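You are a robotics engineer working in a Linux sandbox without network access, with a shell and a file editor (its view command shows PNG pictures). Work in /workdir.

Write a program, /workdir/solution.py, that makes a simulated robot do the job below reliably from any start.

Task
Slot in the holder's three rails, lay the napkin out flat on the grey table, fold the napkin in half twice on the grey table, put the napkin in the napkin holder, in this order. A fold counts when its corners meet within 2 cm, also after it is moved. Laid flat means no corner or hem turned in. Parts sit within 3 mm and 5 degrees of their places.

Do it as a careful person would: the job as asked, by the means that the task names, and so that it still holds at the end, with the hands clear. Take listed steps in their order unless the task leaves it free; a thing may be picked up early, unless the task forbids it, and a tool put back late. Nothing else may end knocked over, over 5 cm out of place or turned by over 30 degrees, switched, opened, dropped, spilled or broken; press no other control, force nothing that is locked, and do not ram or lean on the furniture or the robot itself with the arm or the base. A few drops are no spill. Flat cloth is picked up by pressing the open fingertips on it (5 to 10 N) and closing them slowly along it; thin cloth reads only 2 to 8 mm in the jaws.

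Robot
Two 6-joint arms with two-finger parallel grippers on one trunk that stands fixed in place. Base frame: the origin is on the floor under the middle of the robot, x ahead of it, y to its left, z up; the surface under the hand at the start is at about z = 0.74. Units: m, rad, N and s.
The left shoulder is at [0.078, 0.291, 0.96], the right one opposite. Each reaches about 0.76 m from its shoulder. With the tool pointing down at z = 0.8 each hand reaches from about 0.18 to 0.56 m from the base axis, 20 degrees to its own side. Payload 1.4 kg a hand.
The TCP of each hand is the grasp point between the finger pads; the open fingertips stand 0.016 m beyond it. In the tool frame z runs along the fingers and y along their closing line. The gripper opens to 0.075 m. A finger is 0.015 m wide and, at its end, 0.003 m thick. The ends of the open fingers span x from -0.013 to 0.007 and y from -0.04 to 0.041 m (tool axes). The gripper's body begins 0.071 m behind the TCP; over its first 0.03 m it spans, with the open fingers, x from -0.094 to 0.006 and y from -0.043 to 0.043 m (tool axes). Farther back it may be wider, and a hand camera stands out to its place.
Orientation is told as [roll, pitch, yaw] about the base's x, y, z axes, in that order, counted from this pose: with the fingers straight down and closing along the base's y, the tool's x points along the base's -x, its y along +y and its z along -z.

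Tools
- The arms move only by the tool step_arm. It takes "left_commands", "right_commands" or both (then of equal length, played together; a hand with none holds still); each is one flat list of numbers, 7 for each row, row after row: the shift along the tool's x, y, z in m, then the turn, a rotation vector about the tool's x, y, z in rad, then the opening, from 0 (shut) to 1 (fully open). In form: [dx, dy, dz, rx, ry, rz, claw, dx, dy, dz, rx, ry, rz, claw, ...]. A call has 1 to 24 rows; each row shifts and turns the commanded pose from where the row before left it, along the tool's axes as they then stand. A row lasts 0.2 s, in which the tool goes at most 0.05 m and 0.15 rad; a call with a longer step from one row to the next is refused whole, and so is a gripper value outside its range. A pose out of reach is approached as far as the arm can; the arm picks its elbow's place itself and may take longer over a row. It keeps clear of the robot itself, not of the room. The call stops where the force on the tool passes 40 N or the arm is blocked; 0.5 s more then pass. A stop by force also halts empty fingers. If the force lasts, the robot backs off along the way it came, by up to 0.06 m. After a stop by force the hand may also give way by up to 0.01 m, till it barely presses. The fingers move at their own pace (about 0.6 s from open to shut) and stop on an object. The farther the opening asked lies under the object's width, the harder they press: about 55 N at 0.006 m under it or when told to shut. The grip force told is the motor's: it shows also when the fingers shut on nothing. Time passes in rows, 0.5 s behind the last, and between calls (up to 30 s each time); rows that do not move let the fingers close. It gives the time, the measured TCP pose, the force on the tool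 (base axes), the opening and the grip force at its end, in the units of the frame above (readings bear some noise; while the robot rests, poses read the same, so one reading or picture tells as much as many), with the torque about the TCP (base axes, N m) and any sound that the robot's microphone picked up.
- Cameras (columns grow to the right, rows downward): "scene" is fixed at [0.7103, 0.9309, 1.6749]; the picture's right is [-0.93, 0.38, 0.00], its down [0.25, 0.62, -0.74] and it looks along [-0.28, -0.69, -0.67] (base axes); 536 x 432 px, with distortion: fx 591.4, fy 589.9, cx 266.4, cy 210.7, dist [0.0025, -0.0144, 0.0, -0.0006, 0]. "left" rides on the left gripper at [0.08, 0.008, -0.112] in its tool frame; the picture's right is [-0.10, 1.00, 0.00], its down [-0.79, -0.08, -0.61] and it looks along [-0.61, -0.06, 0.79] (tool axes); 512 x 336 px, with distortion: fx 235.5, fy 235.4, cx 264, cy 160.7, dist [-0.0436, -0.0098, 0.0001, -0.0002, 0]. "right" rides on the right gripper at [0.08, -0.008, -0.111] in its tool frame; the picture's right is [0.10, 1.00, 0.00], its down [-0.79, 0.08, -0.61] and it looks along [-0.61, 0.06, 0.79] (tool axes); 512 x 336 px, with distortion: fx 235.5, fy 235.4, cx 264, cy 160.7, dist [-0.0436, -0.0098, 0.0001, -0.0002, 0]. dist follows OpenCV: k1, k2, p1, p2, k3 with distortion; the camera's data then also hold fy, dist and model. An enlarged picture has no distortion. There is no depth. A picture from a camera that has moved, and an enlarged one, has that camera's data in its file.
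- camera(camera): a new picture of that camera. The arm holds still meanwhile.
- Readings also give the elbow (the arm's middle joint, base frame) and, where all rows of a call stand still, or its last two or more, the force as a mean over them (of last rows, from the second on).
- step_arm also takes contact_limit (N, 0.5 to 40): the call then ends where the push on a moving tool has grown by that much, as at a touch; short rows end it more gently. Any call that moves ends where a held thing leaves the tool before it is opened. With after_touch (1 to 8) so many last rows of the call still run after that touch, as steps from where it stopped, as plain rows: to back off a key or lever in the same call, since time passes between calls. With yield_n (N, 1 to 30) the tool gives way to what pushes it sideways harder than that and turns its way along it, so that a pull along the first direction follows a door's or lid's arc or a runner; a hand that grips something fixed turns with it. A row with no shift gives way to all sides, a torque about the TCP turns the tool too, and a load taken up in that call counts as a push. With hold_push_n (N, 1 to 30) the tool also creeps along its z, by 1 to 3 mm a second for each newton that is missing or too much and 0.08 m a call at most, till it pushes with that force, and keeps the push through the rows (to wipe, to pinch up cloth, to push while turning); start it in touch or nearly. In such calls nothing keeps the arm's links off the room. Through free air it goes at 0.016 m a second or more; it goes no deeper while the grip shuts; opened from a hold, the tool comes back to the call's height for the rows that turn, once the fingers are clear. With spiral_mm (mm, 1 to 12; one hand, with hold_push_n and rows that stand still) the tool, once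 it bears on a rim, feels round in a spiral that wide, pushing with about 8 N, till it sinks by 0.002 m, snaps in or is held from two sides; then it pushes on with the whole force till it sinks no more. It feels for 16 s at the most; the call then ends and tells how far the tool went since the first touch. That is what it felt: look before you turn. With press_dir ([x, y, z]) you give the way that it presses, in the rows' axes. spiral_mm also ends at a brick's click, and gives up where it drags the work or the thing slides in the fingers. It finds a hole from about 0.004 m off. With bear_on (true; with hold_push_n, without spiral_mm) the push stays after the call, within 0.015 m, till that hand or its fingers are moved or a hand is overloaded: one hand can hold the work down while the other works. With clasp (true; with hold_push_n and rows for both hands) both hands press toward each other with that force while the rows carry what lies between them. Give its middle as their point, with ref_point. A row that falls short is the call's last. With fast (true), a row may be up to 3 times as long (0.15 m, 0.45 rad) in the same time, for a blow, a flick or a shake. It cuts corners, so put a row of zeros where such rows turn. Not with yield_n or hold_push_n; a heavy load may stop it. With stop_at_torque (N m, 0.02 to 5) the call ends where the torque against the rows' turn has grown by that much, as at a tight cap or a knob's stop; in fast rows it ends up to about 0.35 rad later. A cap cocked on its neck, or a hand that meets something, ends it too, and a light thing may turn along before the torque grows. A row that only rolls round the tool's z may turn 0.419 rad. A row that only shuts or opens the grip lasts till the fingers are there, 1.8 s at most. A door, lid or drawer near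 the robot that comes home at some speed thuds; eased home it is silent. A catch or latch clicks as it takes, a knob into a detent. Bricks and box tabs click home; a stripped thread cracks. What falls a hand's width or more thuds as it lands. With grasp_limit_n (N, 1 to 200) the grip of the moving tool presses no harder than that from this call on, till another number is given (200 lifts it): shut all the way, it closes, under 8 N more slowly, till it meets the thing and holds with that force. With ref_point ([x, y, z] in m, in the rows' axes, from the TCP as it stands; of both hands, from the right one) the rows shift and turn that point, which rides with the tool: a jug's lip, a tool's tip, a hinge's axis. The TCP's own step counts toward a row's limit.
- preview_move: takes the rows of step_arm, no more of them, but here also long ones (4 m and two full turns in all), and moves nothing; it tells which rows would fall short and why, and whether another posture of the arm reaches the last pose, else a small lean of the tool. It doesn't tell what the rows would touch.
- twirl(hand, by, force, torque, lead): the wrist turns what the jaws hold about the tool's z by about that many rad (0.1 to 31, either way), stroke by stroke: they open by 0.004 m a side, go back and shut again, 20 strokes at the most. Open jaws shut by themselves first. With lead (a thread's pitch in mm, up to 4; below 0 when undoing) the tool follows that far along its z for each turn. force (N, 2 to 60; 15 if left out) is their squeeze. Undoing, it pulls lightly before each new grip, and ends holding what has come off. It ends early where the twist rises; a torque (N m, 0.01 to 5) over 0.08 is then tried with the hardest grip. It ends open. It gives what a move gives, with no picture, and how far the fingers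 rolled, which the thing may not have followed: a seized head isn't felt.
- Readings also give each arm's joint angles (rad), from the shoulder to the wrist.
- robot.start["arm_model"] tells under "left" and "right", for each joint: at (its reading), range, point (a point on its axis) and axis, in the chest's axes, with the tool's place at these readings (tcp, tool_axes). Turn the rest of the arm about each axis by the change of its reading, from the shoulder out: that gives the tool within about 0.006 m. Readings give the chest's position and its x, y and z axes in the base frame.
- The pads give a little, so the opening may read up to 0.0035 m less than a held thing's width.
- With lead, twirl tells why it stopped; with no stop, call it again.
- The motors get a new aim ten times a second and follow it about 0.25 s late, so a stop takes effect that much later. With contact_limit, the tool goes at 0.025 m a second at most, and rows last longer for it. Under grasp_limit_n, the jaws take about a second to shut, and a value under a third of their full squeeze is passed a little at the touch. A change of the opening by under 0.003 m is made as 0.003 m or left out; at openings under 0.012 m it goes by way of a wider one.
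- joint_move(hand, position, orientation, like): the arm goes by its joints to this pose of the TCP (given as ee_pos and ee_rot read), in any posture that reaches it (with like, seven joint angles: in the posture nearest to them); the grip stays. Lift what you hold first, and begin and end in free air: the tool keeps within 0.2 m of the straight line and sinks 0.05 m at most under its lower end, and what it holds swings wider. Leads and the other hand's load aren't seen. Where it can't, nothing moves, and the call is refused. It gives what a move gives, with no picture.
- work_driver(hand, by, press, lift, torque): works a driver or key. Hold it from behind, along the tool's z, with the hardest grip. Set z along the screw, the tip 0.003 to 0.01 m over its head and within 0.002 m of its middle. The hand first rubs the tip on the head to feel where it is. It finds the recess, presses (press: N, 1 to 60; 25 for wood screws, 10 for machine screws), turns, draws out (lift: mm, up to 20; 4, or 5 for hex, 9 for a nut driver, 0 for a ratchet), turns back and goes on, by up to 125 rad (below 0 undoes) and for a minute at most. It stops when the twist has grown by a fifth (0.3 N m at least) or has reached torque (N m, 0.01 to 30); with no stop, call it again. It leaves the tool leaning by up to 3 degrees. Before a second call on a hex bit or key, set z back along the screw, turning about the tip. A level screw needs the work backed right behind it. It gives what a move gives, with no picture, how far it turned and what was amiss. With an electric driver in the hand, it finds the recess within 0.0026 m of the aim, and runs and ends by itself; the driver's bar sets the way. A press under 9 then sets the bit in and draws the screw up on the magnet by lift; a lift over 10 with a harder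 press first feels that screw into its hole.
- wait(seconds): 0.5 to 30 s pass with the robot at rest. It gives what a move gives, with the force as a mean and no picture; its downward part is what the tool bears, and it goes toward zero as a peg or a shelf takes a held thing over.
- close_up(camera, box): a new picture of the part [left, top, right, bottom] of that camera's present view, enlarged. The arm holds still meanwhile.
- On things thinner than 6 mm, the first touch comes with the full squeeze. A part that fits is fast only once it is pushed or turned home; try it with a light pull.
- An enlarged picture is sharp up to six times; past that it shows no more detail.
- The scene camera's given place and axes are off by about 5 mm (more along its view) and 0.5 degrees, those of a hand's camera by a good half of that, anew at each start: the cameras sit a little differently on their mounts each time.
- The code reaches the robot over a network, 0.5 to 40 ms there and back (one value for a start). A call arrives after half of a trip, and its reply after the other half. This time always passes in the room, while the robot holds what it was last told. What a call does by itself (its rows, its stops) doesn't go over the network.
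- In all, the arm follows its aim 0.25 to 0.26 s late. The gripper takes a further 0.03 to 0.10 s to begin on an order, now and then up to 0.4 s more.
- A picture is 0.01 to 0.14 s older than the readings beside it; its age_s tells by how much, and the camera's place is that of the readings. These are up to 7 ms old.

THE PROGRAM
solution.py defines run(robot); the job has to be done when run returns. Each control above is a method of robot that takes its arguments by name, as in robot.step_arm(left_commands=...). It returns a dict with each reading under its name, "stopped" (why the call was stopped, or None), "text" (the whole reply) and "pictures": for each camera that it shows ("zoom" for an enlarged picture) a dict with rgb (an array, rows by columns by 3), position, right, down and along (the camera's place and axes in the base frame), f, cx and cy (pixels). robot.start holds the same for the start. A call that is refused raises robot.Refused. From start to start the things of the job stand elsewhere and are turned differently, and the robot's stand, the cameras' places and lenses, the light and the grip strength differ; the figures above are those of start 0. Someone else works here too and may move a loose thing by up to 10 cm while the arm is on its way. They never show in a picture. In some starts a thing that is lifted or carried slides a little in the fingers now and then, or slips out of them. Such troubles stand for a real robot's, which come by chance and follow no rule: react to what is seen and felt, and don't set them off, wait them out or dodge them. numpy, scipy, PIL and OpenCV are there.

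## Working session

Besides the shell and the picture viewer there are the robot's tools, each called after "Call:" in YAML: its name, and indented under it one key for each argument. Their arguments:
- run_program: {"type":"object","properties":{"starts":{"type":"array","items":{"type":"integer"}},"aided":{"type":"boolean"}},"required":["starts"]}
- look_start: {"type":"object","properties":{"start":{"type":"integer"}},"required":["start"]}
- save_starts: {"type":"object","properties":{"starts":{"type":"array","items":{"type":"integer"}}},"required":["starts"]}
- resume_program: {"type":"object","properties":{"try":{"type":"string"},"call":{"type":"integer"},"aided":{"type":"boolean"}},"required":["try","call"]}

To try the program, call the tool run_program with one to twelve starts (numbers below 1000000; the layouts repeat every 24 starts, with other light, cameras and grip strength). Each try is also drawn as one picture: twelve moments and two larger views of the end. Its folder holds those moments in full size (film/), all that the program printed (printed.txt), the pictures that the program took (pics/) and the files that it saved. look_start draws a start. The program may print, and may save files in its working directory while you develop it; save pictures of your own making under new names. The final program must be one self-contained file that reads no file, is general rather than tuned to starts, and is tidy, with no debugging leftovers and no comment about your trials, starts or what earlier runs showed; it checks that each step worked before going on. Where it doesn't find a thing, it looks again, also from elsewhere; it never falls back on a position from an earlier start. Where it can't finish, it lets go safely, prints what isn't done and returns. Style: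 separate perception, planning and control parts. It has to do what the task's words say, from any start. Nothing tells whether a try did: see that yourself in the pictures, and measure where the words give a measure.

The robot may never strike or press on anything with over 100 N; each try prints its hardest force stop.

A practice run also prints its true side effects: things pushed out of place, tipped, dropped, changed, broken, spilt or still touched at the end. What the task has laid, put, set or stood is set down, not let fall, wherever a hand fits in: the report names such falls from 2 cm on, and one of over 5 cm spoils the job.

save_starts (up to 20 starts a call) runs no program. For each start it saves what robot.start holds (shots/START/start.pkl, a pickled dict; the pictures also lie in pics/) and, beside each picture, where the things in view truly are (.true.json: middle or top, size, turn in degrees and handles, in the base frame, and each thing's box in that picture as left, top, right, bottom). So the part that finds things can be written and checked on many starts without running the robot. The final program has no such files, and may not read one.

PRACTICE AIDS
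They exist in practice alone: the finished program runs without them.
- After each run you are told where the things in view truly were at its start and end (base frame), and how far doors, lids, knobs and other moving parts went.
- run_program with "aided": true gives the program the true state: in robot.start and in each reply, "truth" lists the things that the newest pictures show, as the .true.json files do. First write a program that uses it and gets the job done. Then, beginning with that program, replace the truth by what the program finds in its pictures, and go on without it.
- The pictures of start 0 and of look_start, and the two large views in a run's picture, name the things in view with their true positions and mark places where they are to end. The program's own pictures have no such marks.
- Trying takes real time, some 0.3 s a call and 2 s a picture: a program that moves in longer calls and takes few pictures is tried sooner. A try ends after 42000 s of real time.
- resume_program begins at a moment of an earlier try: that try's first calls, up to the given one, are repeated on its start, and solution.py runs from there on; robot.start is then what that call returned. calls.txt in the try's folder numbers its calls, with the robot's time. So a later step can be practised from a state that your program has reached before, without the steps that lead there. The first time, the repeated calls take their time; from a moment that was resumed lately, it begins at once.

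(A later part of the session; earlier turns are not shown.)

Call:
run_program:
  starts: [2004,2005,2006,2007,2008,2009,2010,2011,2012,2013,2014,2015]

```text
start 2004: the program ran to its end; ended at 1623 s after 1010 calls; force stops 0; side effects: none; picture: runs/131_start2004/film.png
truly, at the start (base frame, m): rhinestone rail middle [0.296, 0.217, 0.752], turned -94.0 degrees; rhinestone rail middle [0.351, 0.216, 0.752], turned -90.0 degrees; rhinestone rail middle [0.256, 0.222, 0.752], turned 88.0 degrees; napkin middle [0.469, -0.188, 0.756], its own corners [[0.496, -0.141, 0.741], [0.572, -0.163, 0.755], [0.533, -0.271, 0.741], [0.351, -0.172, 0.741]], 31% lying open; grey table top [0.595, -0.02, 0.74], turned -90.0 degrees; napkin holder top [0.54, 0.255, 0.748], turned -90.0 degrees; napkin holder middle [0.54, 0.255, 0.766], turned -90.0 degrees; little drawer middle [0.344, 0.505, 0.755], turned -90.0 degrees; little drawer middle [0.499, 0.465, 0.755], turned -90.0 degrees
truly, at the end (base frame, m): rhinestone rail middle [0.537, 0.371, 0.76], turned 1.0 degrees; rhinestone rail middle [0.654, 0.258, 0.76], turned -90.0 degrees; rhinestone rail middle [0.539, 0.142, 0.76], turned -180.0 degrees; napkin middle [0.545, 0.261, 0.752], its own corners [[0.465, 0.182, 0.749], [0.465, 0.192, 0.749], [0.465, 0.183, 0.76], [0.465, 0.182, 0.75]], 25% lying open; grey table top [0.595, -0.02, 0.74], turned -90.0 degrees; napkin holder top [0.539, 0.256, 0.748], turned -90.0 degrees; little drawer middle [0.344, 0.505, 0.755], turned -90.0 degrees; red tape gun middle [0.449, -0.526, 0.769], turned 10.0 degrees; little drawer middle [0.344, 0.63, 0.755], turned -90.0 degrees; little drawer middle [0.499, 0.465, 0.755], turned -90.0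 degrees; chest top middle [0.505, 0.608, 0.755], turned -90.0 degrees; brown carton left bottom flap middle [0.358, -0.715, 0.748], turned to 0.0 degrees (shut 90.0, open 0.0); napkin holder middle [0.539, 0.256, 0.766], turned -90.0 degrees; brown carton front bottom flap middle [0.354, -0.74, 0.742], turned to 0.0 degrees (shut 90.0, open 0.0); brown carton left wall middle [0.445, -0.715, 0.748], turned to 2.0 degrees (shut 90.0, open 0.0); brown carton middle [0.445, -0.74, 0.742], turned -90.0 degrees
truly, parts that move: brown carton left bottom flap turns from 90 (shut) to 0 (open) degrees: 0 at the start, 0 to 0 on the way, 0 at the end; brown carton front bottom flap turns from 90 (shut) to 0 (open) degrees: 0 at the start, 0 to 0 on the way, 0 at the end; brown carton left wall turns from 90 (shut) to 0 (open) degrees: 2 at the start, 2 to 2 on the way, 2 at the end; brown carton left top flap turns from 90 (shut) to 0 (open) degrees: 0 at the start, 0 to 0 on the way, 0 at the end; brown carton front top flap turns from 90 (shut) to 0 (open) degrees: 0 at the start, 0 to 0 on the way, 0 at the end
Starting over with the napkin at 992 s, as its second fold is not true.
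Done: the rails are slotted in and the folded napkin lies in the holder.

start 2005: the program ran to its end; ended at 1774 s after 1041 calls; force stops 0; side effects: none; picture: runs/131_start2005/film.png
truly, at the start (base frame, m): rhinestone rail middle [0.24, 0.177, 0.752], turned -90.0 degrees; rhinestone rail middle [0.28, 0.152, 0.752], turned -97.0 degrees; rhinestone rail middle [0.328, 0.134, 0.752], turned -90.0 degrees; napkin middle [0.487, -0.246, 0.756], its own corners [[0.535, -0.216, 0.741], [0.566, -0.258, 0.759], [0.491, -0.382, 0.741], [0.373, -0.174, 0.741]], 33% lying open; grey table top [0.545, -0.12, 0.74], turned -90.0 degrees; napkin holder top [0.49, 0.155, 0.748], turned -90.0 degrees; napkin holder middle [0.49, 0.155, 0.766], turned -90.0 degrees; little drawer middle [0.294, 0.405, 0.755], turned -90.0 degrees; little drawer middle [0.449, 0.365, 0.755], turned -90.0 degrees
truly, at the end (base frame, m): rhinestone rail middle [0.489, 0.041, 0.76], turned 0.0 degrees; rhinestone rail middle [0.488, 0.271, 0.76], turned 0.0 degrees; rhinestone rail middle [0.605, 0.156, 0.76], turned -90.0 degrees; napkin middle [0.477, 0.15, 0.751], its own corners [[0.394, 0.072, 0.75], [0.392, 0.08, 0.749], [0.397, 0.076, 0.757], [0.397, 0.078, 0.756]], 26% lying open; grey table top [0.545, -0.12, 0.74], turned -90.0 degrees; napkin holder top [0.489, 0.155, 0.748], turned -90.0 degrees; little drawer middle [0.294, 0.405, 0.755], turned -90.0 degrees; little drawer middle [0.294, 0.53, 0.755], turned -90.0 degrees; little drawer middle [0.449, 0.365, 0.755], turned -90.0 degrees; chest top middle [0.455, 0.508, 0.755], turned -90.0 degrees; red tape gun middle [0.399, -0.626, 0.769], turned 10.0 degrees; chest base middle [0.445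, 0.68, 0.812], turned -90.0 degrees; napkin holder middle [0.489, 0.155, 0.766], turned -90.0 degrees; chest leaflet middle [0.694, 0.53, 0.873], turned -90.0 degrees
truly, parts that move: brown carton left bottom flap turns from 90 (shut) to 0 (open) degrees: 0 at the start, 0 to 0 on the way, 0 at the end
Starting over with the napkin at 528 s, as its second fold is not true.
Starting over with the napkin at 915 s, as its first fold is not true.
Done: the rails are slotted in and the folded napkin lies in the holder.

start 2006: the program ran to its end; ended at 5411 s after 3124 calls; force stops 0; side effects: none; picture: runs/131_start2006/film.png
truly, at the start (base frame, m): rhinestone rail middle [0.247, 0.336, 0.752], turned -85.0 degrees; rhinestone rail middle [0.286, 0.304, 0.752], turned -91.0 degrees; rhinestone rail middle [0.329, 0.333, 0.752], turned -96.0 degrees; napkin middle [0.494, -0.053, 0.756], its own corners [[0.527, -0.009, 0.741], [0.588, -0.066, 0.741], [0.495, -0.142, 0.743], [0.367, -0.024, 0.741]], 32% lying open; grey table top [0.545, 0.03, 0.74], turned -90.0 degrees; napkin holder top [0.49, 0.305, 0.748], turned -90.0 degrees; napkin holder middle [0.49, 0.305, 0.766], turned -90.0 degrees; little drawer middle [0.294, 0.555, 0.755], turned -90.0 degrees; little drawer middle [0.449, 0.515, 0.755], turned -90.0 degrees
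truly, at the end (base frame, m): rhinestone rail middle [0.489, 0.19, 0.76], turned -180.0 degrees; rhinestone rail middle [0.488, 0.42, 0.76], turned -180.0 degrees; rhinestone rail middle [0.605, 0.306, 0.76], turned 90.0 degrees; napkin middle [0.412, -0.144, 0.742], its own corners [[0.565, -0.309, 0.742], [0.271, -0.287, 0.754], [0.242, 0.012, 0.741], [0.568, 0.018, 0.742]], 94% lying open; grey table top [0.545, 0.03, 0.74], turned -90.0 degrees; napkin holder top [0.49, 0.305, 0.748], turned -90.0 degrees; red tape gun middle [0.399, -0.476, 0.769], turned 10.0 degrees; little drawer middle [0.294, 0.555, 0.755], turned -90.0 degrees; little drawer middle [0.449, 0.515, 0.755], turned -90.0 degrees; napkin holder middle [0.49, 0.305, 0.766], turned -90.0 degrees; brown carton left bottom flap middle [0.308, -0.665, 0.748], turned to 0.0 degrees (shut 90.0, open 0.0); brown carton left wall middle [0.395, -0.665, 0.748], turned to 2.0 degrees (shut 90.0, open 0.0); little drawer middle [0.294, 0.68, 0.755], turned -90.0 degrees; brown carton front bottom flap middle [0.304, -0.69, 0.742], turned to 0.0 degrees (shut 90.0, open 0.0); brown carton middle [0.395, -0.69, 0.742], turned -90.0 degrees; chest top middle [0.455, 0.658, 0.755], turned -90.0 degrees
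truly, parts that move: brown carton left top flap turns from 90 (shut) to 0 (open) degrees: 0 at the start, 0 to 0 on the way, 0 at the end; brown carton left bottom flap turns from 90 (shut) to 0 (open) degrees: 0 at the start, 0 to 0 on the way, 0 at the end; brown carton left wall turns from 90 (shut) to 0 (open) degrees: 2 at the start, 2 to 2 on the way, 2 at the end; brown carton front bottom flap turns from 90 (shut) to 0 (open) degrees: 0 at the start, 0 to 0 on the way, 0 at the end; brown carton front top flap turns from 90 (shut) to 0 (open) degrees: 0 at the start, 0 to 0 on the way, 0 at the end; brown carton back bottom flap turns from 90 (shut) to 0 (open) degrees: 0 at the start, 0 to 0 on the way, 0 at the end; brown carton back wall turns from 90 (shut) to 0 (open) degrees: 178 at the start, 178 to 178 on the way, 178 at the end
Starting over with the napkin at 1144 s, as its second fold is not true.
Starting over with the napkin at 1852 s, as its first fold is not true.
Starting over with the napkin at 2191 s, as its second fold is not true.
Starting over with the napkin at 2805 s, as its first fold is not true.
Starting over with the napkin at 3700 s, as its second fold is not true.
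Starting over with the napkin at 4263 s, as its second fold is not true.
Starting over with the napkin at 5154 s, as its second fold is not true.
Not done: folding the napkin and putting it in the holder, as the time for it has run out.

start 2007: the program ran to its end; ended at 3279 s after 2014 calls; force stops 0; side effects: none; picture: runs/131_start2007/film.png
truly, at the start (base frame, m): rhinestone rail middle [0.294, 0.213, 0.752], turned 87.0 degrees; rhinestone rail middle [0.337, 0.145, 0.752], turned -87.0 degrees; rhinestone rail middle [0.392, 0.243, 0.752], turned -90.0 degrees; napkin middle [0.465, -0.202, 0.759], its own corners [[0.488, -0.161, 0.741], [0.555, -0.208, 0.741], [0.455, -0.322, 0.741], [0.35, -0.16, 0.741]], 30% lying open; grey table top [0.595, -0.12, 0.74], turned -90.0 degrees; napkin holder top [0.54, 0.155, 0.748], turned -90.0 degrees; napkin holder middle [0.54, 0.155, 0.766], turned -90.0 degrees; little drawer middle [0.344, 0.405, 0.755], turned -90.0 degrees; little drawer middle [0.499, 0.365, 0.755], turned -90.0 degrees
truly, at the end (base frame, m): rhinestone rail middle [0.538, 0.041, 0.76], turned -180.0 degrees; rhinestone rail middle [0.538, 0.271, 0.76], turned 0.0 degrees; rhinestone rail middle [0.654, 0.157, 0.76], turned -90.0 degrees; napkin middle [0.518, 0.147, 0.751], its own corners [[0.433, 0.08, 0.758], [0.434, 0.076, 0.749], [0.432, 0.072, 0.749], [0.437, 0.076, 0.75]], 26% lying open; grey table top [0.595, -0.12, 0.74], turned -90.0 degrees; napkin holder top [0.539, 0.156, 0.748], turned -90.0 degrees; little drawer middle [0.344, 0.405, 0.755], turned -90.0 degrees; little drawer middle [0.344, 0.53, 0.755], turned -90.0 degrees; little drawer middle [0.499, 0.365, 0.755], turned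 -90.0 degrees; chest top middle [0.505, 0.508, 0.755], turned -90.0 degrees; red tape gun middle [0.449, -0.626, 0.769], turned 10.0 degrees; chest base middle [0.495, 0.68, 0.812], turned -90.0 degrees; napkin holder middle [0.539, 0.156, 0.766], turned -90.0 degrees; brown carton left bottom flap middle [0.358, -0.815, 0.748], turned to 0.0 degrees (shut 90.0, open 0.0)
truly, parts that move: brown carton left bottom flap turns from 90 (shut) to 0 (open) degrees: 0 at the start, 0 to 0 on the way, 0 at the end; brown carton left top flap turns from 90 (shut) to 0 (open) degrees: 0 at the start, 0 to 0 on the way, 0 at the end; brown carton left wall turns from 90 (shut) to 0 (open) degrees: 2 at the start, 2 to 2 on the way, 2 at the end
Starting over with the napkin at 493 s, as its first fold is not true.
Starting over with the napkin at 1317 s, as its second fold is not true.
Starting over with the napkin at 2308 s, as it did not get into the holder neatly.
Starting over with the napkin at 2636 s, as its second fold is not true.
Done: the rails are slotted in and the folded napkin lies in the holder.

start 2008: the program ran to its end; ended at 601 s after 387 calls; force stops 0; side effects: none; picture: runs/131_start2008/film.png
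truly, at the start (base frame, m): rhinestone rail middle [0.233, 0.21, 0.752], turned -84.0 degrees; rhinestone rail middle [0.288, 0.223, 0.752], turned -90.0 degrees; rhinestone rail middle [0.325, 0.177, 0.752], turned -93.0 degrees; napkin middle [0.432, -0.159, 0.753], its own corners [[0.449, -0.101, 0.741], [0.521, -0.107, 0.751], [0.525, -0.273, 0.741], [0.31, -0.131, 0.741]], 36% lying open; grey table top [0.545, -0.07, 0.74], turned -90.0 degrees; napkin holder top [0.49, 0.205, 0.748], turned -90.0 degrees; napkin holder middle [0.49, 0.205, 0.766], turned -90.0 degrees; little drawer middle [0.449, 0.415, 0.755], turned -90.0 degrees; little drawer middle [0.294, 0.455, 0.755], turned -90.0 degrees; chest top middle [0.455, 0.558, 0.755], turned -90.0 degrees; little drawer middle [0.294, 0.58, 0.755], turned -90.0 degrees
truly, at the end (base frame, m): rhinestone rail middle [0.489, 0.092, 0.76], turned 1.0 degrees; rhinestone rail middle [0.486, 0.322, 0.76], turned 1.0 degrees; rhinestone rail middle [0.603, 0.209, 0.76], turned -89.0 degrees; napkin middle [0.474, 0.202, 0.75], its own corners [[0.395, 0.125, 0.749], [0.391, 0.125, 0.75], [0.39, 0.128, 0.751], [0.393, 0.126, 0.749]], 27% lying open; grey table top [0.545, -0.07, 0.74], turned -90.0 degrees; napkin holder top [0.488, 0.207, 0.748], turned -89.0 degrees; little drawer middle [0.294, 0.455, 0.755], turned -90.0 degrees; little drawer middle [0.294, 0.58, 0.755], turned -90.0 degrees; little drawer middle [0.449, 0.415, 0.755], turned -90.0 degrees; red tape gun middle [0.399, -0.576, 0.769], turned 10.0 degrees; chest top middle [0.455, 0.558, 0.755], turned -90.0 degrees; napkin holder middle [0.488, 0.207, 0.766], turned -89.0 degrees; chest base middle [0.445, 0.73, 0.812], turned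 -90.0 degrees; brown carton left bottom flap middle [0.308, -0.765, 0.748], turned to 0.0 degrees (shut 90.0, open 0.0); brown carton left wall middle [0.395, -0.765, 0.748], turned to 2.0 degrees (shut 90.0, open 0.0); brown carton front bottom flap middle [0.304, -0.79, 0.742], turned to 0.0 degrees (shut 90.0, open 0.0)
truly, parts that move: brown carton left bottom flap turns from 90 (shut) to 0 (open) degrees: 0 at the start, 0 to 0 on the way, 0 at the end; brown carton left wall turns from 90 (shut) to 0 (open) degrees: 2 at the start, 2 to 2 on the way, 2 at the end; brown carton front bottom flap turns from 90 (shut) to 0 (open) degrees: 0 at the start, 0 to 0 on the way, 0 at the end; brown carton left top flap turns from 90 (shut) to 0 (open) degrees: 0 at the start, 0 to 0 on the way, 0 at the end
Done: the rails are slotted in and the folded napkin lies in the holder.

start 2009: the program ran to its end; ended at 4024 s after 2397 calls; force stops 0; side effects: none; picture: runs/131_start2009/film.png
truly, at the start (base frame, m): rhinestone rail middle [0.241, 0.255, 0.752], turned -90.0 degrees; rhinestone rail middle [0.327, 0.306, 0.752], turned -88.0 degrees; rhinestone rail middle [0.209, 0.189, 0.752], turned -92.0 degrees; napkin middle [0.368, -0.181, 0.756], its own corners [[0.387, -0.126, 0.741], [0.464, -0.155, 0.742], [0.461, -0.287, 0.741], [0.244, -0.162, 0.741]], 35% lying open; grey table top [0.545, -0.02, 0.74], turned -90.0 degrees; napkin holder top [0.49, 0.255, 0.748], turned -90.0 degrees; napkin holder middle [0.49, 0.255, 0.766], turned -90.0 degrees; little drawer middle [0.449, 0.465, 0.755], turned -90.0 degrees; little drawer middle [0.294, 0.505, 0.755], turned -90.0 degrees
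truly, at the end (base frame, m): rhinestone rail middle [0.489, 0.37, 0.76], turned 0.0 degrees; rhinestone rail middle [0.605, 0.256, 0.76], turned 90.0 degrees; rhinestone rail middle [0.489, 0.141, 0.76], turned 0.0 degrees; napkin middle [0.479, 0.252, 0.751], its own corners [[0.398, 0.176, 0.752], [0.396, 0.181, 0.751], [0.394, 0.179, 0.756], [0.396, 0.179, 0.755]], 26% lying open; grey table top [0.545, -0.02, 0.74], turned -90.0 degrees; napkin holder top [0.49, 0.255, 0.748], turned -90.0 degrees; little drawer middle [0.294, 0.505, 0.755], turned -90.0 degrees; red tape gun middle [0.399, -0.526, 0.769], turned 10.0 degrees; little drawer middle [0.449, 0.465, 0.755], turned -90.0 degrees; little drawer middle [0.294, 0.63, 0.755], turned -90.0 degrees; chest top middle [0.455, 0.608, 0.755], turned -90.0 degrees; napkin holder middle [0.49, 0.255, 0.766], turned -90.0 degrees; brown carton left bottom flap middle [0.308, -0.715, 0.748], turned to 0.0 degrees (shut 90.0, open 0.0); brown carton left wall middle [0.395, -0.715, 0.748], turned to 2.0 degrees (shut 90.0, open 0.0); brown carton front bottom flap middle [0.304, -0.74, 0.742], turned to 0.0 degrees (shut 90.0, open 0.0); brown carton middle [0.395, -0.74, 0.742], turned -90.0 degrees
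truly, parts that move: brown carton left bottom flap turns from 90 (shut) to 0 (open) degrees: 0 at the start, 0 to 0 on the way, 0 at the end; brown carton left wall turns from 90 (shut) to 0 (open) degrees: 2 at the start, 2 to 2 on the way, 2 at the end; brown carton front bottom flap turns from 90 (shut) to 0 (open) degrees: 0 at the start, 0 to 0 on the way, 0 at the end; brown carton left top flap turns from 90 (shut) to 0 (open) degrees: 0 at the start, 0 to 0 on the way, 0 at the end; brown carton front top flap turns from 90 (shut) to 0 (open) degrees: 0 at the start, 0 to 0 on the way, 0 at the end
Starting over with the napkin at 555 s, as its first fold is not true.
Starting over with the napkin at 1725 s, as it did not get into the holder neatly.
Starting over with the napkin at 2936 s, as its second fold is not true.
Done: the rails are slotted in and the folded napkin lies in the holder.

start 2010: the program ran to its end; ended at 730 s after 457 calls; force stops 0; side effects: none; picture: runs/131_start2010/film.png
truly, at the start (base frame, m): rhinestone rail middle [0.264, 0.147, 0.752], turned 85.0 degrees; rhinestone rail middle [0.327, 0.24, 0.752], turned 79.0 degrees; rhinestone rail middle [0.381, 0.214, 0.752], turned -87.0 degrees; napkin middle [0.458, -0.144, 0.755], its own corners [[0.508, -0.11, 0.741], [0.546, -0.179, 0.751], [0.445, -0.303, 0.741], [0.383, -0.041, 0.741]], 37% lying open; grey table top [0.595, -0.07, 0.74], turned -90.0 degrees; napkin holder top [0.54, 0.205, 0.748], turned -90.0 degrees; napkin holder middle [0.54, 0.205, 0.766], turned -90.0 degrees; little drawer middle [0.344, 0.455, 0.755], turned -90.0 degrees; little drawer middle [0.499, 0.415, 0.755], turned -90.0 degrees
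truly, at the end (base frame, m): rhinestone rail middle [0.539, 0.091, 0.76], turned -180.0 degrees; rhinestone rail middle [0.538, 0.321, 0.76], turned -180.0 degrees; rhinestone rail middle [0.655, 0.206, 0.76], turned -90.0 degrees; napkin middle [0.527, 0.197, 0.75], its own corners [[0.444, 0.121, 0.749], [0.442, 0.127, 0.749], [0.443, 0.126, 0.755], [0.444, 0.124, 0.754]], 26% lying open; grey table top [0.595, -0.07, 0.74], turned -90.0 degrees; napkin holder top [0.539, 0.206, 0.748], turned -90.0 degrees; little drawer middle [0.344, 0.455, 0.755], turned -90.0 degrees; little drawer middle [0.344, 0.58, 0.755], turned -90.0 degrees; little drawer middle [0.499, 0.415, 0.755], turned -90.0 degrees; red tape gun middle [0.449, -0.576, 0.769], turned 10.0 degrees; chest top middle [0.505, 0.558, 0.755], turned -90.0 degrees; napkin holder middle [0.539, 0.206, 0.766], turned -90.0 degrees; brown carton left bottom flap middle [0.358, -0.765, 0.748], turned to 0.0 degrees (shut 90.0, open 0.0); chest base middle [0.495, 0.73, 0.812], turned -90.0 degrees; brown carton left wall middle [0.445, -0.765, 0.748], turned to 2.0 degrees (shut 90.0, open 0.0); brown carton front bottom flap middle [0.354, -0.79, 0.742], turned to 0.0 degrees (shut 90.0, open 0.0)
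truly, parts that move: brown carton left bottom flap turns from 90 (shut) to 0 (open) degrees: 0 at the start, 0 to 0 on the way, 0 at the end; brown carton left wall turns from 90 (shut) to 0 (open) degrees: 2 at the start, 2 to 2 on the way, 2 at the end; brown carton front bottom flap turns from 90 (shut) to 0 (open) degrees: 0 at the start, 0 to 0 on the way, 0 at the end
Done: the rails are slotted in and the folded napkin lies in the holder.

start 2011: the program ran to its end; ended at 1214 s after 733 calls; force stops 0; side effects: none; picture: runs/131_start2011/film.png
truly, at the start (base frame, m): rhinestone rail middle [0.218, 0.221, 0.752], turned -90.0 degrees; rhinestone rail middle [0.263, 0.183, 0.752], turned -82.0 degrees; rhinestone rail middle [0.334, 0.199, 0.752], turned -92.0 degrees; napkin middle [0.451, -0.138, 0.757], its own corners [[0.485, -0.12, 0.741], [0.543, -0.17, 0.75], [0.474, -0.262, 0.741], [0.365, -0.044, 0.741]], 33% lying open; grey table top [0.545, -0.07, 0.74], turned -90.0 degrees; napkin holder top [0.49, 0.205, 0.748], turned -90.0 degrees; napkin holder middle [0.49, 0.205, 0.766], turned -90.0 degrees; little drawer middle [0.449, 0.415, 0.755], turned -90.0 degrees; little drawer middle [0.294, 0.455, 0.755], turned -90.0 degrees
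truly, at the end (base frame, m): rhinestone rail middle [0.489, 0.091, 0.76], turned 0.0 degrees; rhinestone rail middle [0.488, 0.321, 0.76], turned 0.0 degrees; rhinestone rail middle [0.604, 0.207, 0.76], turned -90.0 degrees; napkin middle [0.473, 0.198, 0.751], its own corners [[0.393, 0.121, 0.749], [0.4, 0.117, 0.749], [0.391, 0.118, 0.75], [0.39, 0.122, 0.752]], 25% lying open; grey table top [0.545, -0.07, 0.74], turned -90.0 degrees; napkin holder top [0.489, 0.206, 0.748], turned -90.0 degrees; little drawer middle [0.294, 0.455, 0.755], turned -90.0 degrees; little drawer middle [0.449, 0.415, 0.755], turned -90.0 degrees; little drawer middle [0.294, 0.58, 0.755], turned -90.0 degrees; red tape gun middle [0.399, -0.576, 0.769], turned 10.0 degrees; chest top middle [0.455, 0.558, 0.755], turned -90.0 degrees; napkin holder middle [0.489, 0.206, 0.766], turned -90.0 degrees; brown carton left bottom flap middle [0.308, -0.765, 0.748], turned to 0.0 degrees (shut 90.0, open 0.0); chest base middle [0.445, 0.73, 0.812], turned -90.0 degrees; brown carton left wall middle [0.395, -0.765, 0.748], turned to 2.0 degrees (shut 90.0, open 0.0); brown carton front bottom flap middle [0.304, -0.79, 0.742], turned to 0.0 degrees (shut 90.0, open 0.0)
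truly, parts that move: brown carton left top flap turns from 90 (shut) to 0 (open) degrees: 0 at the start, 0 to 0 on the way, 0 at the end; brown carton left bottom flap turns from 90 (shut) to 0 (open) degrees: 0 at the start, 0 to 0 on the way, 0 at the end; brown carton left wall turns from 90 (shut) to 0 (open) degrees: 2 at the start, 2 to 2 on the way, 2 at the end; brown carton front bottom flap turns from 90 (shut) to 0 (open) degrees: 0 at the start, 0 to 0 on the way, 0 at the end
Done: the rails are slotted in and the folded napkin lies in the holder.

start 2012: the program ran to its end; ended at 1145 s after 712 calls; force stops 0; side effects: none; picture: runs/131_start2012/film.png
truly, at the start (base frame, m): rhinestone rail middle [0.284, 0.218, 0.752], turned -99.0 degrees; rhinestone rail middle [0.335, 0.21, 0.752], turned -90.0 degrees; rhinestone rail middle [0.379, 0.223, 0.752], turned -84.0 degrees; napkin middle [0.494, -0.183, 0.758], its own corners [[0.523, -0.132, 0.741], [0.594, -0.175, 0.741], [0.49, -0.309, 0.741], [0.362, -0.108, 0.741]], 35% lying open; grey table top [0.595, -0.07, 0.74], turned -90.0 degrees; napkin holder top [0.54, 0.205, 0.748], turned -90.0 degrees; little drawer middle [0.344, 0.58, 0.755], turned -90.0 degrees; little drawer middle [0.344, 0.455, 0.755], turned -90.0 degrees; chest top middle [0.505, 0.558, 0.755], turned -90.0 degrees; little drawer middle [0.499, 0.415, 0.755], turned -90.0 degrees; chest base middle [0.495, 0.73, 0.812], turned -90.0 degrees; pearl cap middle [0.305, 0.83, 0.753], turned -90.0 degrees; pearl cap middle [0.355, 0.83, 0.753], turned -90.0 degrees; grooved post middle [0.425, 0.855, 0.807], turned -90.0 degrees; pearl cap middle [0.305, 0.88, 0.753], turned -90.0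 degrees; pearl cap middle [0.355, 0.88, 0.753], turned -90.0 degrees
truly, at the end (base frame, m): rhinestone rail middle [0.539, 0.091, 0.76], turned 0.0 degrees; rhinestone rail middle [0.538, 0.321, 0.76], turned 0.0 degrees; rhinestone rail middle [0.654, 0.207, 0.76], turned -90.0 degrees; napkin middle [0.531, 0.198, 0.751], its own corners [[0.447, 0.124, 0.756], [0.446, 0.128, 0.755], [0.445, 0.128, 0.749], [0.449, 0.134, 0.755]], 26% lying open; grey table top [0.595, -0.07, 0.74], turned -90.0 degrees; napkin holder top [0.539, 0.206, 0.748], turned -90.0 degrees; little drawer middle [0.344, 0.455, 0.755], turned -90.0 degrees; little drawer middle [0.344, 0.58, 0.755], turned -90.0 degrees; red tape gun middle [0.449, -0.576, 0.769], turned 10.0 degrees; little drawer middle [0.499, 0.415, 0.755], turned -90.0 degrees; chest top middle [0.505, 0.558, 0.755], turned -90.0 degrees; napkin holder middle [0.539, 0.206, 0.766], turned -90.0 degrees; brown carton left bottom flap middle [0.358, -0.765, 0.748], turned to 0.0 degrees (shut 90.0, open 0.0); chest base middle [0.495, 0.73, 0.812], turned -90.0 degrees; brown carton left wall middle [0.445, -0.765, 0.748], turned to 2.0 degrees (shut 90.0, open 0.0); brown carton front bottom flap middle [0.354, -0.79, 0.742], turned to 0.0 degrees (shut 90.0, open 0.0)
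truly, parts that move: brown carton left wall turns from 90 (shut) to 0 (open) degrees: 2 at the start, 2 to 2 on the way, 2 at the end; brown carton left bottom flap turns from 90 (shut) to 0 (open) degrees: 0 at the start, 0 to 0 on the way, 0 at the end; brown carton front bottom flap turns from 90 (shut) to 0 (open) degrees: 0 at the start, 0 to 0 on the way, 0 at the end
Done: the rails are slotted in and the folded napkin lies in the holder.

start 2013: the program ran to its end; ended at 5541 s after 3295 calls; force stops 0; side effects: none; picture: runs/131_start2013/film.png
truly, at the start (base frame, m): rhinestone rail middle [0.302, 0.084, 0.752], turned 91.0 degrees; rhinestone rail middle [0.333, 0.155, 0.752], turned -90.0 degrees; rhinestone rail middle [0.378, 0.103, 0.752], turned 93.0 degrees; napkin middle [0.406, -0.195, 0.757], its own corners [[0.448, -0.163, 0.741], [0.479, -0.184, 0.766], [0.408, -0.353, 0.741], [0.323, -0.108, 0.741]], 34% lying open; grey table top [0.595, -0.12, 0.74], turned -90.0 degrees; napkin holder top [0.54, 0.155, 0.748], turned -90.0 degrees; napkin holder middle [0.54, 0.155, 0.766], turned -90.0 degrees; little drawer middle [0.344, 0.405, 0.755], turned -90.0 degrees; little drawer middle [0.499, 0.365, 0.755], turned -90.0 degrees
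truly, at the end (base frame, m): rhinestone rail middle [0.539, 0.04, 0.76], turned -180.0 degrees; rhinestone rail middle [0.539, 0.271, 0.76], turned 0.0 degrees; rhinestone rail middle [0.654, 0.156, 0.76], turned 90.0 degrees; napkin middle [0.53, 0.154, 0.751], its own corners [[0.448, 0.079, 0.758], [0.45, 0.083, 0.757], [0.447, 0.077, 0.752], [0.448, 0.081, 0.749]], 26% lying open; grey table top [0.595, -0.12, 0.74], turned -90.0 degrees; napkin holder top [0.54, 0.155, 0.748], turned -90.0 degrees; little drawer middle [0.344, 0.405, 0.755], turned -90.0 degrees; little drawer middle [0.344, 0.53, 0.755], turned -90.0 degrees; little drawer middle [0.499, 0.365, 0.755], turned -90.0 degrees; chest top middle [0.505, 0.508, 0.755], turned -90.0 degrees; red tape gun middle [0.449, -0.626, 0.769], turned 10.0 degrees; chest base middle [0.495, 0.68, 0.812], turned -90.0 degrees; napkin holder middle [0.54, 0.155, 0.766], turned -90.0 degrees
truly, parts that move: brown carton left wall turns from 90 (shut) to 0 (open) degrees: 2 at the start, 2 to 2 on the way, 2 at the end; brown carton left bottom flap turns from 90 (shut) to 0 (open) degrees: 0 at the start, 0 to 0 on the way, 0 at the end; brown carton left top flap turns from 90 (shut) to 0 (open) degrees: 0 at the start, 0 to 0 on the way, 0 at the end
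Starting over with the napkin at 709 s, as its second fold is not true.
Starting over with the napkin at 1377 s, as it did not get into the holder neatly.
Starting over with the napkin at 2034 s, as its second fold is not true.
Starting over with the napkin at 3732 s, as its first fold is not true.
Starting over with the napkin at 4217 s, as its second fold is not true.
Starting over with the napkin at 4982 s, as its second fold is not true.
Done: the rails are slotted in and the folded napkin lies in the holder.

start 2014: the program ran to its end; ended at 5492 s after 3290 calls; force stops 0; side effects: none; picture: runs/131_start2014/film.png
truly, at the start (base frame, m): rhinestone rail middle [0.232, 0.258, 0.752], turned -93.0 degrees; rhinestone rail middle [0.279, 0.201, 0.752], turned -90.0 degrees; rhinestone rail middle [0.326, 0.16, 0.752], turned 98.0 degrees; napkin middle [0.462, -0.172, 0.758], its own corners [[0.507, -0.142, 0.741], [0.479, -0.206, 0.78], [0.496, -0.281, 0.741], [0.364, -0.087, 0.742]], 31% lying open; grey table top [0.545, -0.07, 0.74], turned -90.0 degrees; napkin holder top [0.49, 0.205, 0.748], turned -90.0 degrees; napkin holder middle [0.49, 0.205, 0.766], turned -90.0 degrees; little drawer middle [0.449, 0.415, 0.755], turned -90.0 degrees; little drawer middle [0.294, 0.455, 0.755], turned -90.0 degrees
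truly, at the end (base frame, m): rhinestone rail middle [0.49, 0.09, 0.76], turned 0.0 degrees; rhinestone rail middle [0.488, 0.321, 0.76], turned 0.0 degrees; rhinestone rail middle [0.604, 0.206, 0.76], turned 90.0 degrees; napkin middle [0.3, -0.12, 0.75], its own corners [[0.493, -0.193, 0.741], [0.343, 0.011, 0.741], [0.221, 0.012, 0.761], [0.261, -0.27, 0.758]], 45% lying open; grey table top [0.545, -0.07, 0.74], turned -90.0 degrees; napkin holder top [0.489, 0.206, 0.748], turned -90.0 degrees; little drawer middle [0.294, 0.455, 0.755], turned -90.0 degrees; red tape gun middle [0.399, -0.576, 0.769], turned 10.0 degrees; little drawer middle [0.449, 0.415, 0.755], turned -90.0 degrees; napkin holder middle [0.489, 0.206, 0.766], turned -90.0 degrees; brown carton left bottom flap middle [0.308, -0.765, 0.748], turned to 0.0 degrees (shut 90.0, open 0.0); brown carton left wall middle [0.395, -0.765, 0.748], turned to 2.0 degrees (shut 90.0, open 0.0); brown carton front bottom flap middle [0.304, -0.79, 0.742], turned to 0.0 degrees (shut 90.0, open 0.0); brown carton middle [0.395, -0.79, 0.742], turned -90.0 degrees
truly, parts that move: brown carton left bottom flap turns from 90 (shut) to 0 (open) degrees: 0 at the start, 0 to 0 on the way, 0 at the end; brown carton left wall turns from 90 (shut) to 0 (open) degrees: 2 at the start, 2 to 2 on the way, 2 at the end; brown carton front bottom flap turns from 90 (shut) to 0 (open) degrees: 0 at the start, 0 to 0 on the way, 0 at the end; brown carton left top flap turns from 90 (shut) to 0 (open) degrees: 0 at the start, 0 to 0 on the way, 0 at the end
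Starting over with the napkin at 737 s, as it did not get into the holder neatly.
Starting over with the napkin at 1273 s, as its first fold is not true.
Starting over with the napkin at 2144 s, as its first fold is not true.
Starting over with the napkin at 2787 s, as its first fold is not true.
Starting over with the napkin at 4160 s, as it did not get into the holder neatly.
Starting over with the napkin at 5098 s, as its second fold is not true.
Not done: folding the napkin and putting it in the holder, as the time for it has run out.

start 2015: the program ran to its end; ended at 1218 s after 765 calls; force stops 0; side effects: none; picture: runs/131_start2015/film.png
truly, at the start (base frame, m): rhinestone rail middle [0.249, 0.177, 0.752], turned 86.0 degrees; rhinestone rail middle [0.288, 0.175, 0.752], turned -91.0 degrees; rhinestone rail middle [0.325, 0.145, 0.752], turned -92.0 degrees; napkin middle [0.444, -0.238, 0.757], its own corners [[0.471, -0.167, 0.746], [0.529, -0.221, 0.77], [0.49, -0.312, 0.741], [0.33, -0.221, 0.741]], 31% lying open; grey table top [0.545, -0.12, 0.74], turned -90.0 degrees; napkin holder top [0.49, 0.155, 0.748], turned -90.0 degrees; napkin holder middle [0.49, 0.155, 0.766], turned -90.0 degrees; little drawer middle [0.294, 0.405, 0.755], turned -90.0 degrees; little drawer middle [0.449, 0.365, 0.755], turned -90.0 degrees
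truly, at the end (base frame, m): rhinestone rail middle [0.489, 0.041, 0.76], turned -180.0 degrees; rhinestone rail middle [0.488, 0.271, 0.76], turned 0.0 degrees; rhinestone rail middle [0.604, 0.157, 0.76], turned -89.0 degrees; napkin middle [0.473, 0.148, 0.751], its own corners [[0.397, 0.068, 0.749], [0.391, 0.075, 0.75], [0.394, 0.072, 0.754], [0.39, 0.072, 0.749]], 27% lying open; grey table top [0.545, -0.12, 0.74], turned -90.0 degrees; napkin holder top [0.489, 0.156, 0.748], turned -90.0 degrees; little drawer middle [0.294, 0.405, 0.755], turned -90.0 degrees; little drawer middle [0.294, 0.53, 0.755], turned -90.0 degrees; little drawer middle [0.449, 0.365, 0.755], turned -90.0 degrees; chest top middle [0.455, 0.508, 0.755], turned -90.0 degrees; red tape gun middle [0.399, -0.626, 0.769], turned 10.0 degrees; chest base middle [0.445, 0.68, 0.812], turned -90.0 degrees; napkin holder middle [0.489, 0.156, 0.766], turned -90.0 degrees; chest leaflet middle [0.694, 0.53, 0.873], turned -90.0 degrees; brown carton left bottom flap middle [0.308, -0.815, 0.748], turned to 0.0 degrees (shut 90.0, open 0.0)
truly, parts that move: brown carton left bottom flap turns from 90 (shut) to 0 (open) degrees: 0 at the start, 0 to 0 on the way, 0 at the end; brown carton left wall turns from 90 (shut) to 0 (open) degrees: 2 at the start, 2 to 2 on the way, 2 at the end
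Done: the rails are slotted in and the folded napkin lies in the holder.
```

```bash
cd /workdir && cmp solution.py final_131.py && echo same && wc solution.py && ls runs | tail -15 && for d in runs/131_*; do echo $d $(grep -c "left the tool" $d/calls.txt) $(wc -l < $d/calls.txt); done; ls runs/131_start2006; head -5 runs/131_start2006/calls.txt | cut -c1-300; nproc; uptime
```

```text
same
  3143  20268 168169 solution.py
130_start393
130_start394
130_start395
131_start2004
131_start2005
131_start2006
131_start2007
131_start2008
131_start2009
131_start2010
131_start2011
131_start2012
131_start2013
131_start2014
131_start2015
runs/131_start2004 0 1010
runs/131_start2005 0 1038
runs/131_start2006 0 3124
runs/131_start2007 0 2014
runs/131_start2008 0 387
runs/131_start2009 0 2397
runs/131_start2010 0 457
runs/131_start2011 0 733
runs/131_start2012 0 712
runs/131_start2013 0 3294
runs/131_start2014 0 3290
runs/131_start2015 0 759
calls.txt
film
film.png
pics
printed.txt
solution.py
1 3.3 s step_arm
2 3.3 s camera
3 3.4 s camera
4 3.5 s camera
5 8.8 s step_arm
2
 06:11:21 up  7:06,  0 users,  load average: 0.02, 0.02, 0.00
```

```bash
cd /workdir && for d in runs/131_*; do echo "== $d"; cat $d/printed.txt | cut -c1-200 | head -40; done
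```

```text
== runs/131_start2004
Starting over with the napkin at 992 s, as its second fold is not true.
Done: the rails are slotted in and the folded napkin lies in the holder.
== runs/131_start2005
Starting over with the napkin at 528 s, as its second fold is not true.
Starting over with the napkin at 915 s, as its first fold is not true.
Done: the rails are slotted in and the folded napkin lies in the holder.
== runs/131_start2006
Starting over with the napkin at 1144 s, as its second fold is not true.
Starting over with the napkin at 1852 s, as its first fold is not true.
Starting over with the napkin at 2191 s, as its second fold is not true.
Starting over with the napkin at 2805 s, as its first fold is not true.
Starting over with the napkin at 3700 s, as its second fold is not true.
Starting over with the napkin at 4263 s, as its second fold is not true.
Starting over with the napkin at 5154 s, as its second fold is not true.
Not done: folding the napkin and putting it in the holder, as the time for it has run out.
== runs/131_start2007
Starting over with the napkin at 493 s, as its first fold is not true.
Starting over with the napkin at 1317 s, as its second fold is not true.
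Starting over with the napkin at 2308 s, as it did not get into the holder neatly.
Starting over with the napkin at 2636 s, as its second fold is not true.
Done: the rails are slotted in and the folded napkin lies in the holder.
== runs/131_start2008
Done: the rails are slotted in and the folded napkin lies in the holder.
== runs/131_start2009
Starting over with the napkin at 555 s, as its first fold is not true.
Starting over with the napkin at 1725 s, as it did not get into the holder neatly.
Starting over with the napkin at 2936 s, as its second fold is not true.
Done: the rails are slotted in and the folded napkin lies in the holder.
== runs/131_start2010
Done: the rails are slotted in and the folded napkin lies in the holder.
== runs/131_start2011
Done: the rails are slotted in and the folded napkin lies in the holder.
== runs/131_start2012
Done: the rails are slotted in and the folded napkin lies in the holder.
== runs/131_start2013
Starting over with the napkin at 709 s, as its second fold is not true.
Starting over with the napkin at 1377 s, as it did not get into the holder neatly.
Starting over with the napkin at 2034 s, as its second fold is not true.
Starting over with the napkin at 3732 s, as its first fold is not true.
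Starting over with the napkin at 4217 s, as its second fold is not true.
Starting over with the napkin at 4982 s, as its second fold is not true.
Done: the rails are slotted in and the folded napkin lies in the holder.
== runs/131_start2014
Starting over with the napkin at 737 s, as it did not get into the holder neatly.
Starting over with the napkin at 1273 s, as its first fold is not true.
Starting over with the napkin at 2144 s, as its first fold is not true.
Starting over with the napkin at 2787 s, as its first fold is not true.
Starting over with the napkin at 4160 s, as it did not get into the holder neatly.
Starting over with the napkin at 5098 s, as its second fold is not true.
Not done: folding the napkin and putting it in the holder, as the time for it has run out.
== runs/131_start2015
Done: the rails are slotted in and the folded napkin lies in the holder.
```

```bash
cd /workdir && grep -n "PATIENCE\|OutOfTime\|time\.\(time\|monotonic\)\|^import\|^from" solution.py; echo; grep -n "time\.\(time\|monotonic\)\|PATIENCE" parts/* | cut -c1-220; echo; sed -n 1,70p solution.py; echo ...; tail -110 solution.py; for s in 2006 2013 2014; do tail -1 runs/131_start$s/calls.txt; done; cat build.py
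```

```text
3:import copy
4:import itertools
6:import cv2
7:import numpy as np
8:from scipy import ndimage, signal
9:from scipy.spatial.transform import Rotation
12:PATIENCE = 5400.0  # Seconds after which the napkin is not spread out again.
1925:        return self.time > PATIENCE

parts/dev.py:51:        s.truth=robot.start.get('truth'); s.pics=[]; s.t0=time.time()
parts/dev.py:86:        print(f"{tag} t={r['time_s']} real={time.time()-s.t0:.0f} {h} p={p} lag={(s.cmd[h][0]-p)*1000} rlag={np.degrees(rotvec(s.cmd[h][1]@R.T))} F={r[h+'_wrist_force']} w={r[h+'_gripper_width']} gf={r[h+
parts/p00_head.py:12:PATIENCE = 5400.0  # Seconds after which the napkin is not spread out again.
parts/p05_dev.py:3:DEV = dict(pics=[], t0=time.time(), file=None, truth=None, tag='')  #DEV
parts/p05_dev.py:18:    for a, c in chunks.items(): log(f"    t={rig.reply['time_s']:.1f} real={time.time()-DEV['t0']:.0f} {a.name[0]} n={len(c)} tip={(a.tip*1000).round(1)} miss={(a.miss*1000).round(1)} rot={np.degrees(
parts/p05_dev.py:23:    if '/runs/' in os.getcwd() and time.time() - DEV['t0'] > DEV['limit']: raise KeyboardInterrupt('watchdog')  #DEV
parts/p05_dev.py:33:    DEV['t0'] = time.time(); d = pickle.load(open(file, 'rb')); r = Counted(robot, d['calls']); r.start = d['start']; b = cls(r)  #DEV
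parts/p70_job.py:32:        return self.time > PATIENCE

"""Builds the napkin holder, spreads the napkin, folds it twice and puts it in the holder."""

import copy
import itertools

import cv2
import numpy as np
from scipy import ndimage, signal
from scipy.spatial.transform import Rotation

HANDS = ("left", "right")
PATIENCE = 5400.0  # Seconds after which the napkin is not spread out again.
TABLE_Z, TABLE_BEFORE = 0.74, 0.29
NEAREST_X = 0.21
STAND_FRONT, STAND_Z, STAND_HALF = 0.16, 0.82, 0.03

# The holder, measured from the middle of its underside.
BASE_HALF, BASE_TOP = 0.127, 0.008
MIRROR_HALF = 0.104
POST_AT, POST_HALF, POST_TOP = 0.115, 0.010, 0.038
CHEEK_TOP = 0.0275
PEARL_Z, PEARL_RADIUS = 0.0445, 0.007
PEARLS = np.array([[x, y, PEARL_Z] for x in (-POST_AT, POST_AT) for y in (-POST_AT, POST_AT)])

RAIL_LENGTH, RAIL_WIDTH, RAIL_HEIGHT = 0.208, 0.012, 0.024
RAIL_HALF = np.array([RAIL_LENGTH, RAIL_WIDTH, RAIL_HEIGHT]) / 2
LYING_HALF = RAIL_HALF[[0, 2, 1]]

JAW_TRAVEL = 0.075
FINGERTIP = np.array([-0.003, 0.0, 0.016])
FINGER_SHAPE = ((0.005, 0, 0.016), (0.005, 0.003, 0.016), (-0.010, 0, 0.016), (0.015, 0.016, -0.05),
                (0.017, 0.019, -0.069), (-0.05, 0, -0.069), (0.0, 0.019, -0.075))

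NAPKIN_SIDE = 0.33
CORNERS_MEET, CORNERS_NEAR = 0.0175, 0.02
SPREAD, HALVED, QUARTERED = (NAPKIN_SIDE / np.array(parts) for parts in ((2, 2), (2, 4), (4, 4)))


# =============================================================================
# Geometry
# =============================================================================

UP = np.array([0.0, 0.0, 1.0])
FINGERS_DOWN = np.diag([-1.0, 1.0, -1.0])


def unit(v):
    v = np.asarray(v, float)
    return v / max(np.linalg.norm(v), 1e-12)


def norm(v):
    return float(np.linalg.norm(v))


def rot(vector):
    return cv2.Rodrigues(np.asarray(vector, float).reshape(3, 1))[0]


def rotvec(matrix):
    sine = np.array([matrix[2, 1] - matrix[1, 2], matrix[0, 2] - matrix[2, 0], matrix[1, 0] - matrix[0, 1]]) / 2
    angle = np.arctan2(norm(sine), (np.trace(matrix) - 1) / 2)
    return unit(sine) * angle if angle < 3 else Rotation.from_matrix(matrix).as_rotvec()


def heading(v):
    return float(np.arctan2(v[1], v[0]))


def direction(angle):
...

    def scoop(self, crease):
        """Takes a crease, whose x points into the cloth, by its faces with the left hand. Tells whether that holds it.

        One finger rests on the table like a dustpan, and the right hand slides the napkin up it. That rolls the crease over,
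        so the finger runs along under it before the jaws shut."""
        rig, (left, right), inward, press = self.rig, self.bench.arms, crease.R[:, 0], -6.0 * UP

        def pan(y, z, opening=0.04, x=-0.011):
            return crease @ scoop_pose([x, y, z], 0.0, np.pi, opening)

        end = pinch_pose(right, crease @ [0.04, 0.02, 0.0], crease.yaw + np.pi, 1.1, self.bench.holder, 0.4)[0]
        if end is None:
            return False
        begin = end.shifted(0.04 * inward)
        self.bench.travel({left: pan(0.04, 0.07, x=-0.025), right: hovering(begin)}, 0.04)
        rig.move({left: Way(pan(0.04, 0.012)), right: Way(begin.shifted(0.015 * UP), 0.06)}, speed=0.025, settle=0.003)
        self.hands.rock(self.hands.touch_down({right: begin}))
        rig.go(left, pan(0.04, -0.004), push=-4.0 * UP, speed=0.006, free=False)
        rig.go(right, right.goal.shifted(-0.05 * inward), push=press, speed=0.008, free=False)
        rig.move({left: Way(pan(0.04, 0.01)), right: Way(right.pose, push=press)}, {left: Way(pan(-0.025, 0.01))}, speed=0.009, free=False)
        rig.move({left: Way(pan(0.0, 0.01))}, {left: Way(pan(0.0, 0.012, 0.0), 0.0)}, {left: Way()}, speed=0.009, free=False)
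        self.hands.withdraw([right] if self.hands.holding() else [left, right])
        return bool(self.hands.holding())

    def tow_in(self, arm):
        """Draws the held crease over the right rail, and lays it down before the left one."""
        inside = self.bench.holder @ flat_pose([0.0, 0.0, BASE_TOP], -np.pi / 2)

        def station(x, z, lean, opening=0.0):
            return {arm: Way(inside @ scoop_pose([x, -0.009, z], 0.0, np.pi, opening, lean), opening)}

        self.rig.move(station(0.2, 0.066, 0.85), station(0.11, 0.066, 0.7), station(0.05, 0.06, 0.6), station(-0.04, 0.028, 0.6),
                      station(-0.052, 0.014, 0.55), speed=0.015, settle=0.003)
        self.rig.move(station(-0.068, 0.014, 0.3, 0.03), station(-0.085, 0.028, 0.1, 0.04), station(-0.085, 0.08, 0.1, 0.04), speed=0.012, free=False)

    def check_inside(self, arm):
        """The quarter, if it lies neatly between the rails; else None."""
        self.bench.look_at_holder(arm)
        inside = self.bench.holder @ flat_pose([0.0, 0.0, BASE_TOP], -np.pi / 2)
        sheet = self.bench.check_quarter(arm, inside, (0.3, 0.0), CORNERS_MEET)
        if sheet is None or np.abs(inside.inverse() @ sheet.frame.p)[:2].max() > 0.035 or self.bench.hides_corner(arm, sheet, sheet.frame.R[:, 1]):
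            return None
        return sheet

    def put_in_holder(self, sheet):
        """Turns the quarter's last crease to the holder and, if its corners meet, scoops it up and draws it in."""
        bench, (left, right) = self.bench, self.bench.arms
        for _ in range(4):
            bench.look_at_holder(left)
            beside = flat_pose(bench.holder @ [-0.015, -0.35, 0.0], bench.holder.yaw - 1.5)
            sheet = self.bring_to(sheet, beside)
            sheet = sheet and bench.check_quarter(right, sheet.frame, (0.8, 0.3), CORNERS_MEET)
            if sheet is None:
                return None
            bench.rest([right])
            seen = bench.look_over(left, Sheet(sheet.frame, QUARTERED), -0.7, TABLE_Z + 0.008)
            if seen is not None and self.scoop(flat_pose(seen.at(-1, 0), seen.frame.yaw)):
                self.tow_in(left)
                return self.check_inside(left)
        return None


# =============================================================================
# The job: from start to end
# =============================================================================

def stow_napkin(bench):
    """Lays the napkin flat, folds it twice and puts it in the holder. Starts over, while there is time, where a step goes wrong."""
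    spreader, folder, misses, troubles = Spreader(bench), Folder(bench), 0, 0
    while True:
        try:
            half = folder.halve(spreader.lay_flat(folder.open_corners, anew=misses == 2))
            misses = 0 if half else misses % 2 + 1
            quarter = half and folder.quarter(half)
            if quarter and folder.put_in_holder(quarter):
                return
            fault = "it did not get into the holder neatly" if quarter else f"its {'second' if half else 'first'} fold is not true"
        except (Halt, ValueError, IndexError) as trouble:
            fault = trouble if isinstance(trouble, Halt) else f"the napkin could not be made out ({trouble})"
            troubles += 1
            if troubles > 4 or bench.out_of_time():
                raise Halt(fault) from trouble
        print(f"Starting over with the napkin at {bench.time:.0f} s, as {fault}.")
        folder.hands.put_down()


def stand_clear(bench):
    """Lowers what a hand still holds to the table, lets go of it, and takes both hands out of the way."""
    ClothHands(bench).put_down()
    bench.rest(bench.arms)


def run(robot):
    """Does the job, prints how far it got, and leaves the hands clear."""
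    bench, undone = Bench(robot), "the rails and the napkin"
    try:
        bench.find_holder()
        fitter = RailFitter(bench)
        fitter.fit_all()
        undone = "folding the napkin and putting it in the holder"
        stow_napkin(bench)
        undone = "the rails"
        if fitter.inspect(needed=1):
            raise Halt("a rail no longer shows in its slot")
    except (Halt, robot.Refused) as trouble:
        print(f"Not done: {undone}, as {trouble}.")
    else:
        print("Done: the rails are slotted in and the folded napkin lies in the holder.")
    stand_clear(bench)
3124 5410.9 s step_arm
3294 5541.0 s step_arm
3290 5491.5 s step_arm
import sys,glob,re
src=''.join(open(f).read() for f in sorted(glob.glob('/workdir/parts/p[0-9]*.py')))
if len(sys.argv)>1 and sys.argv[1]!='final':
    for a in sys.argv[1:]: src+='\n'+open(a).read()
else:
    src=''.join(l for l in src.splitlines(True) if not l.rstrip().endswith('#DEV'))
open('/workdir/solution.py','w').write(src); compile(src,'solution.py','exec'); print(len(src.splitlines()),'lines')
```

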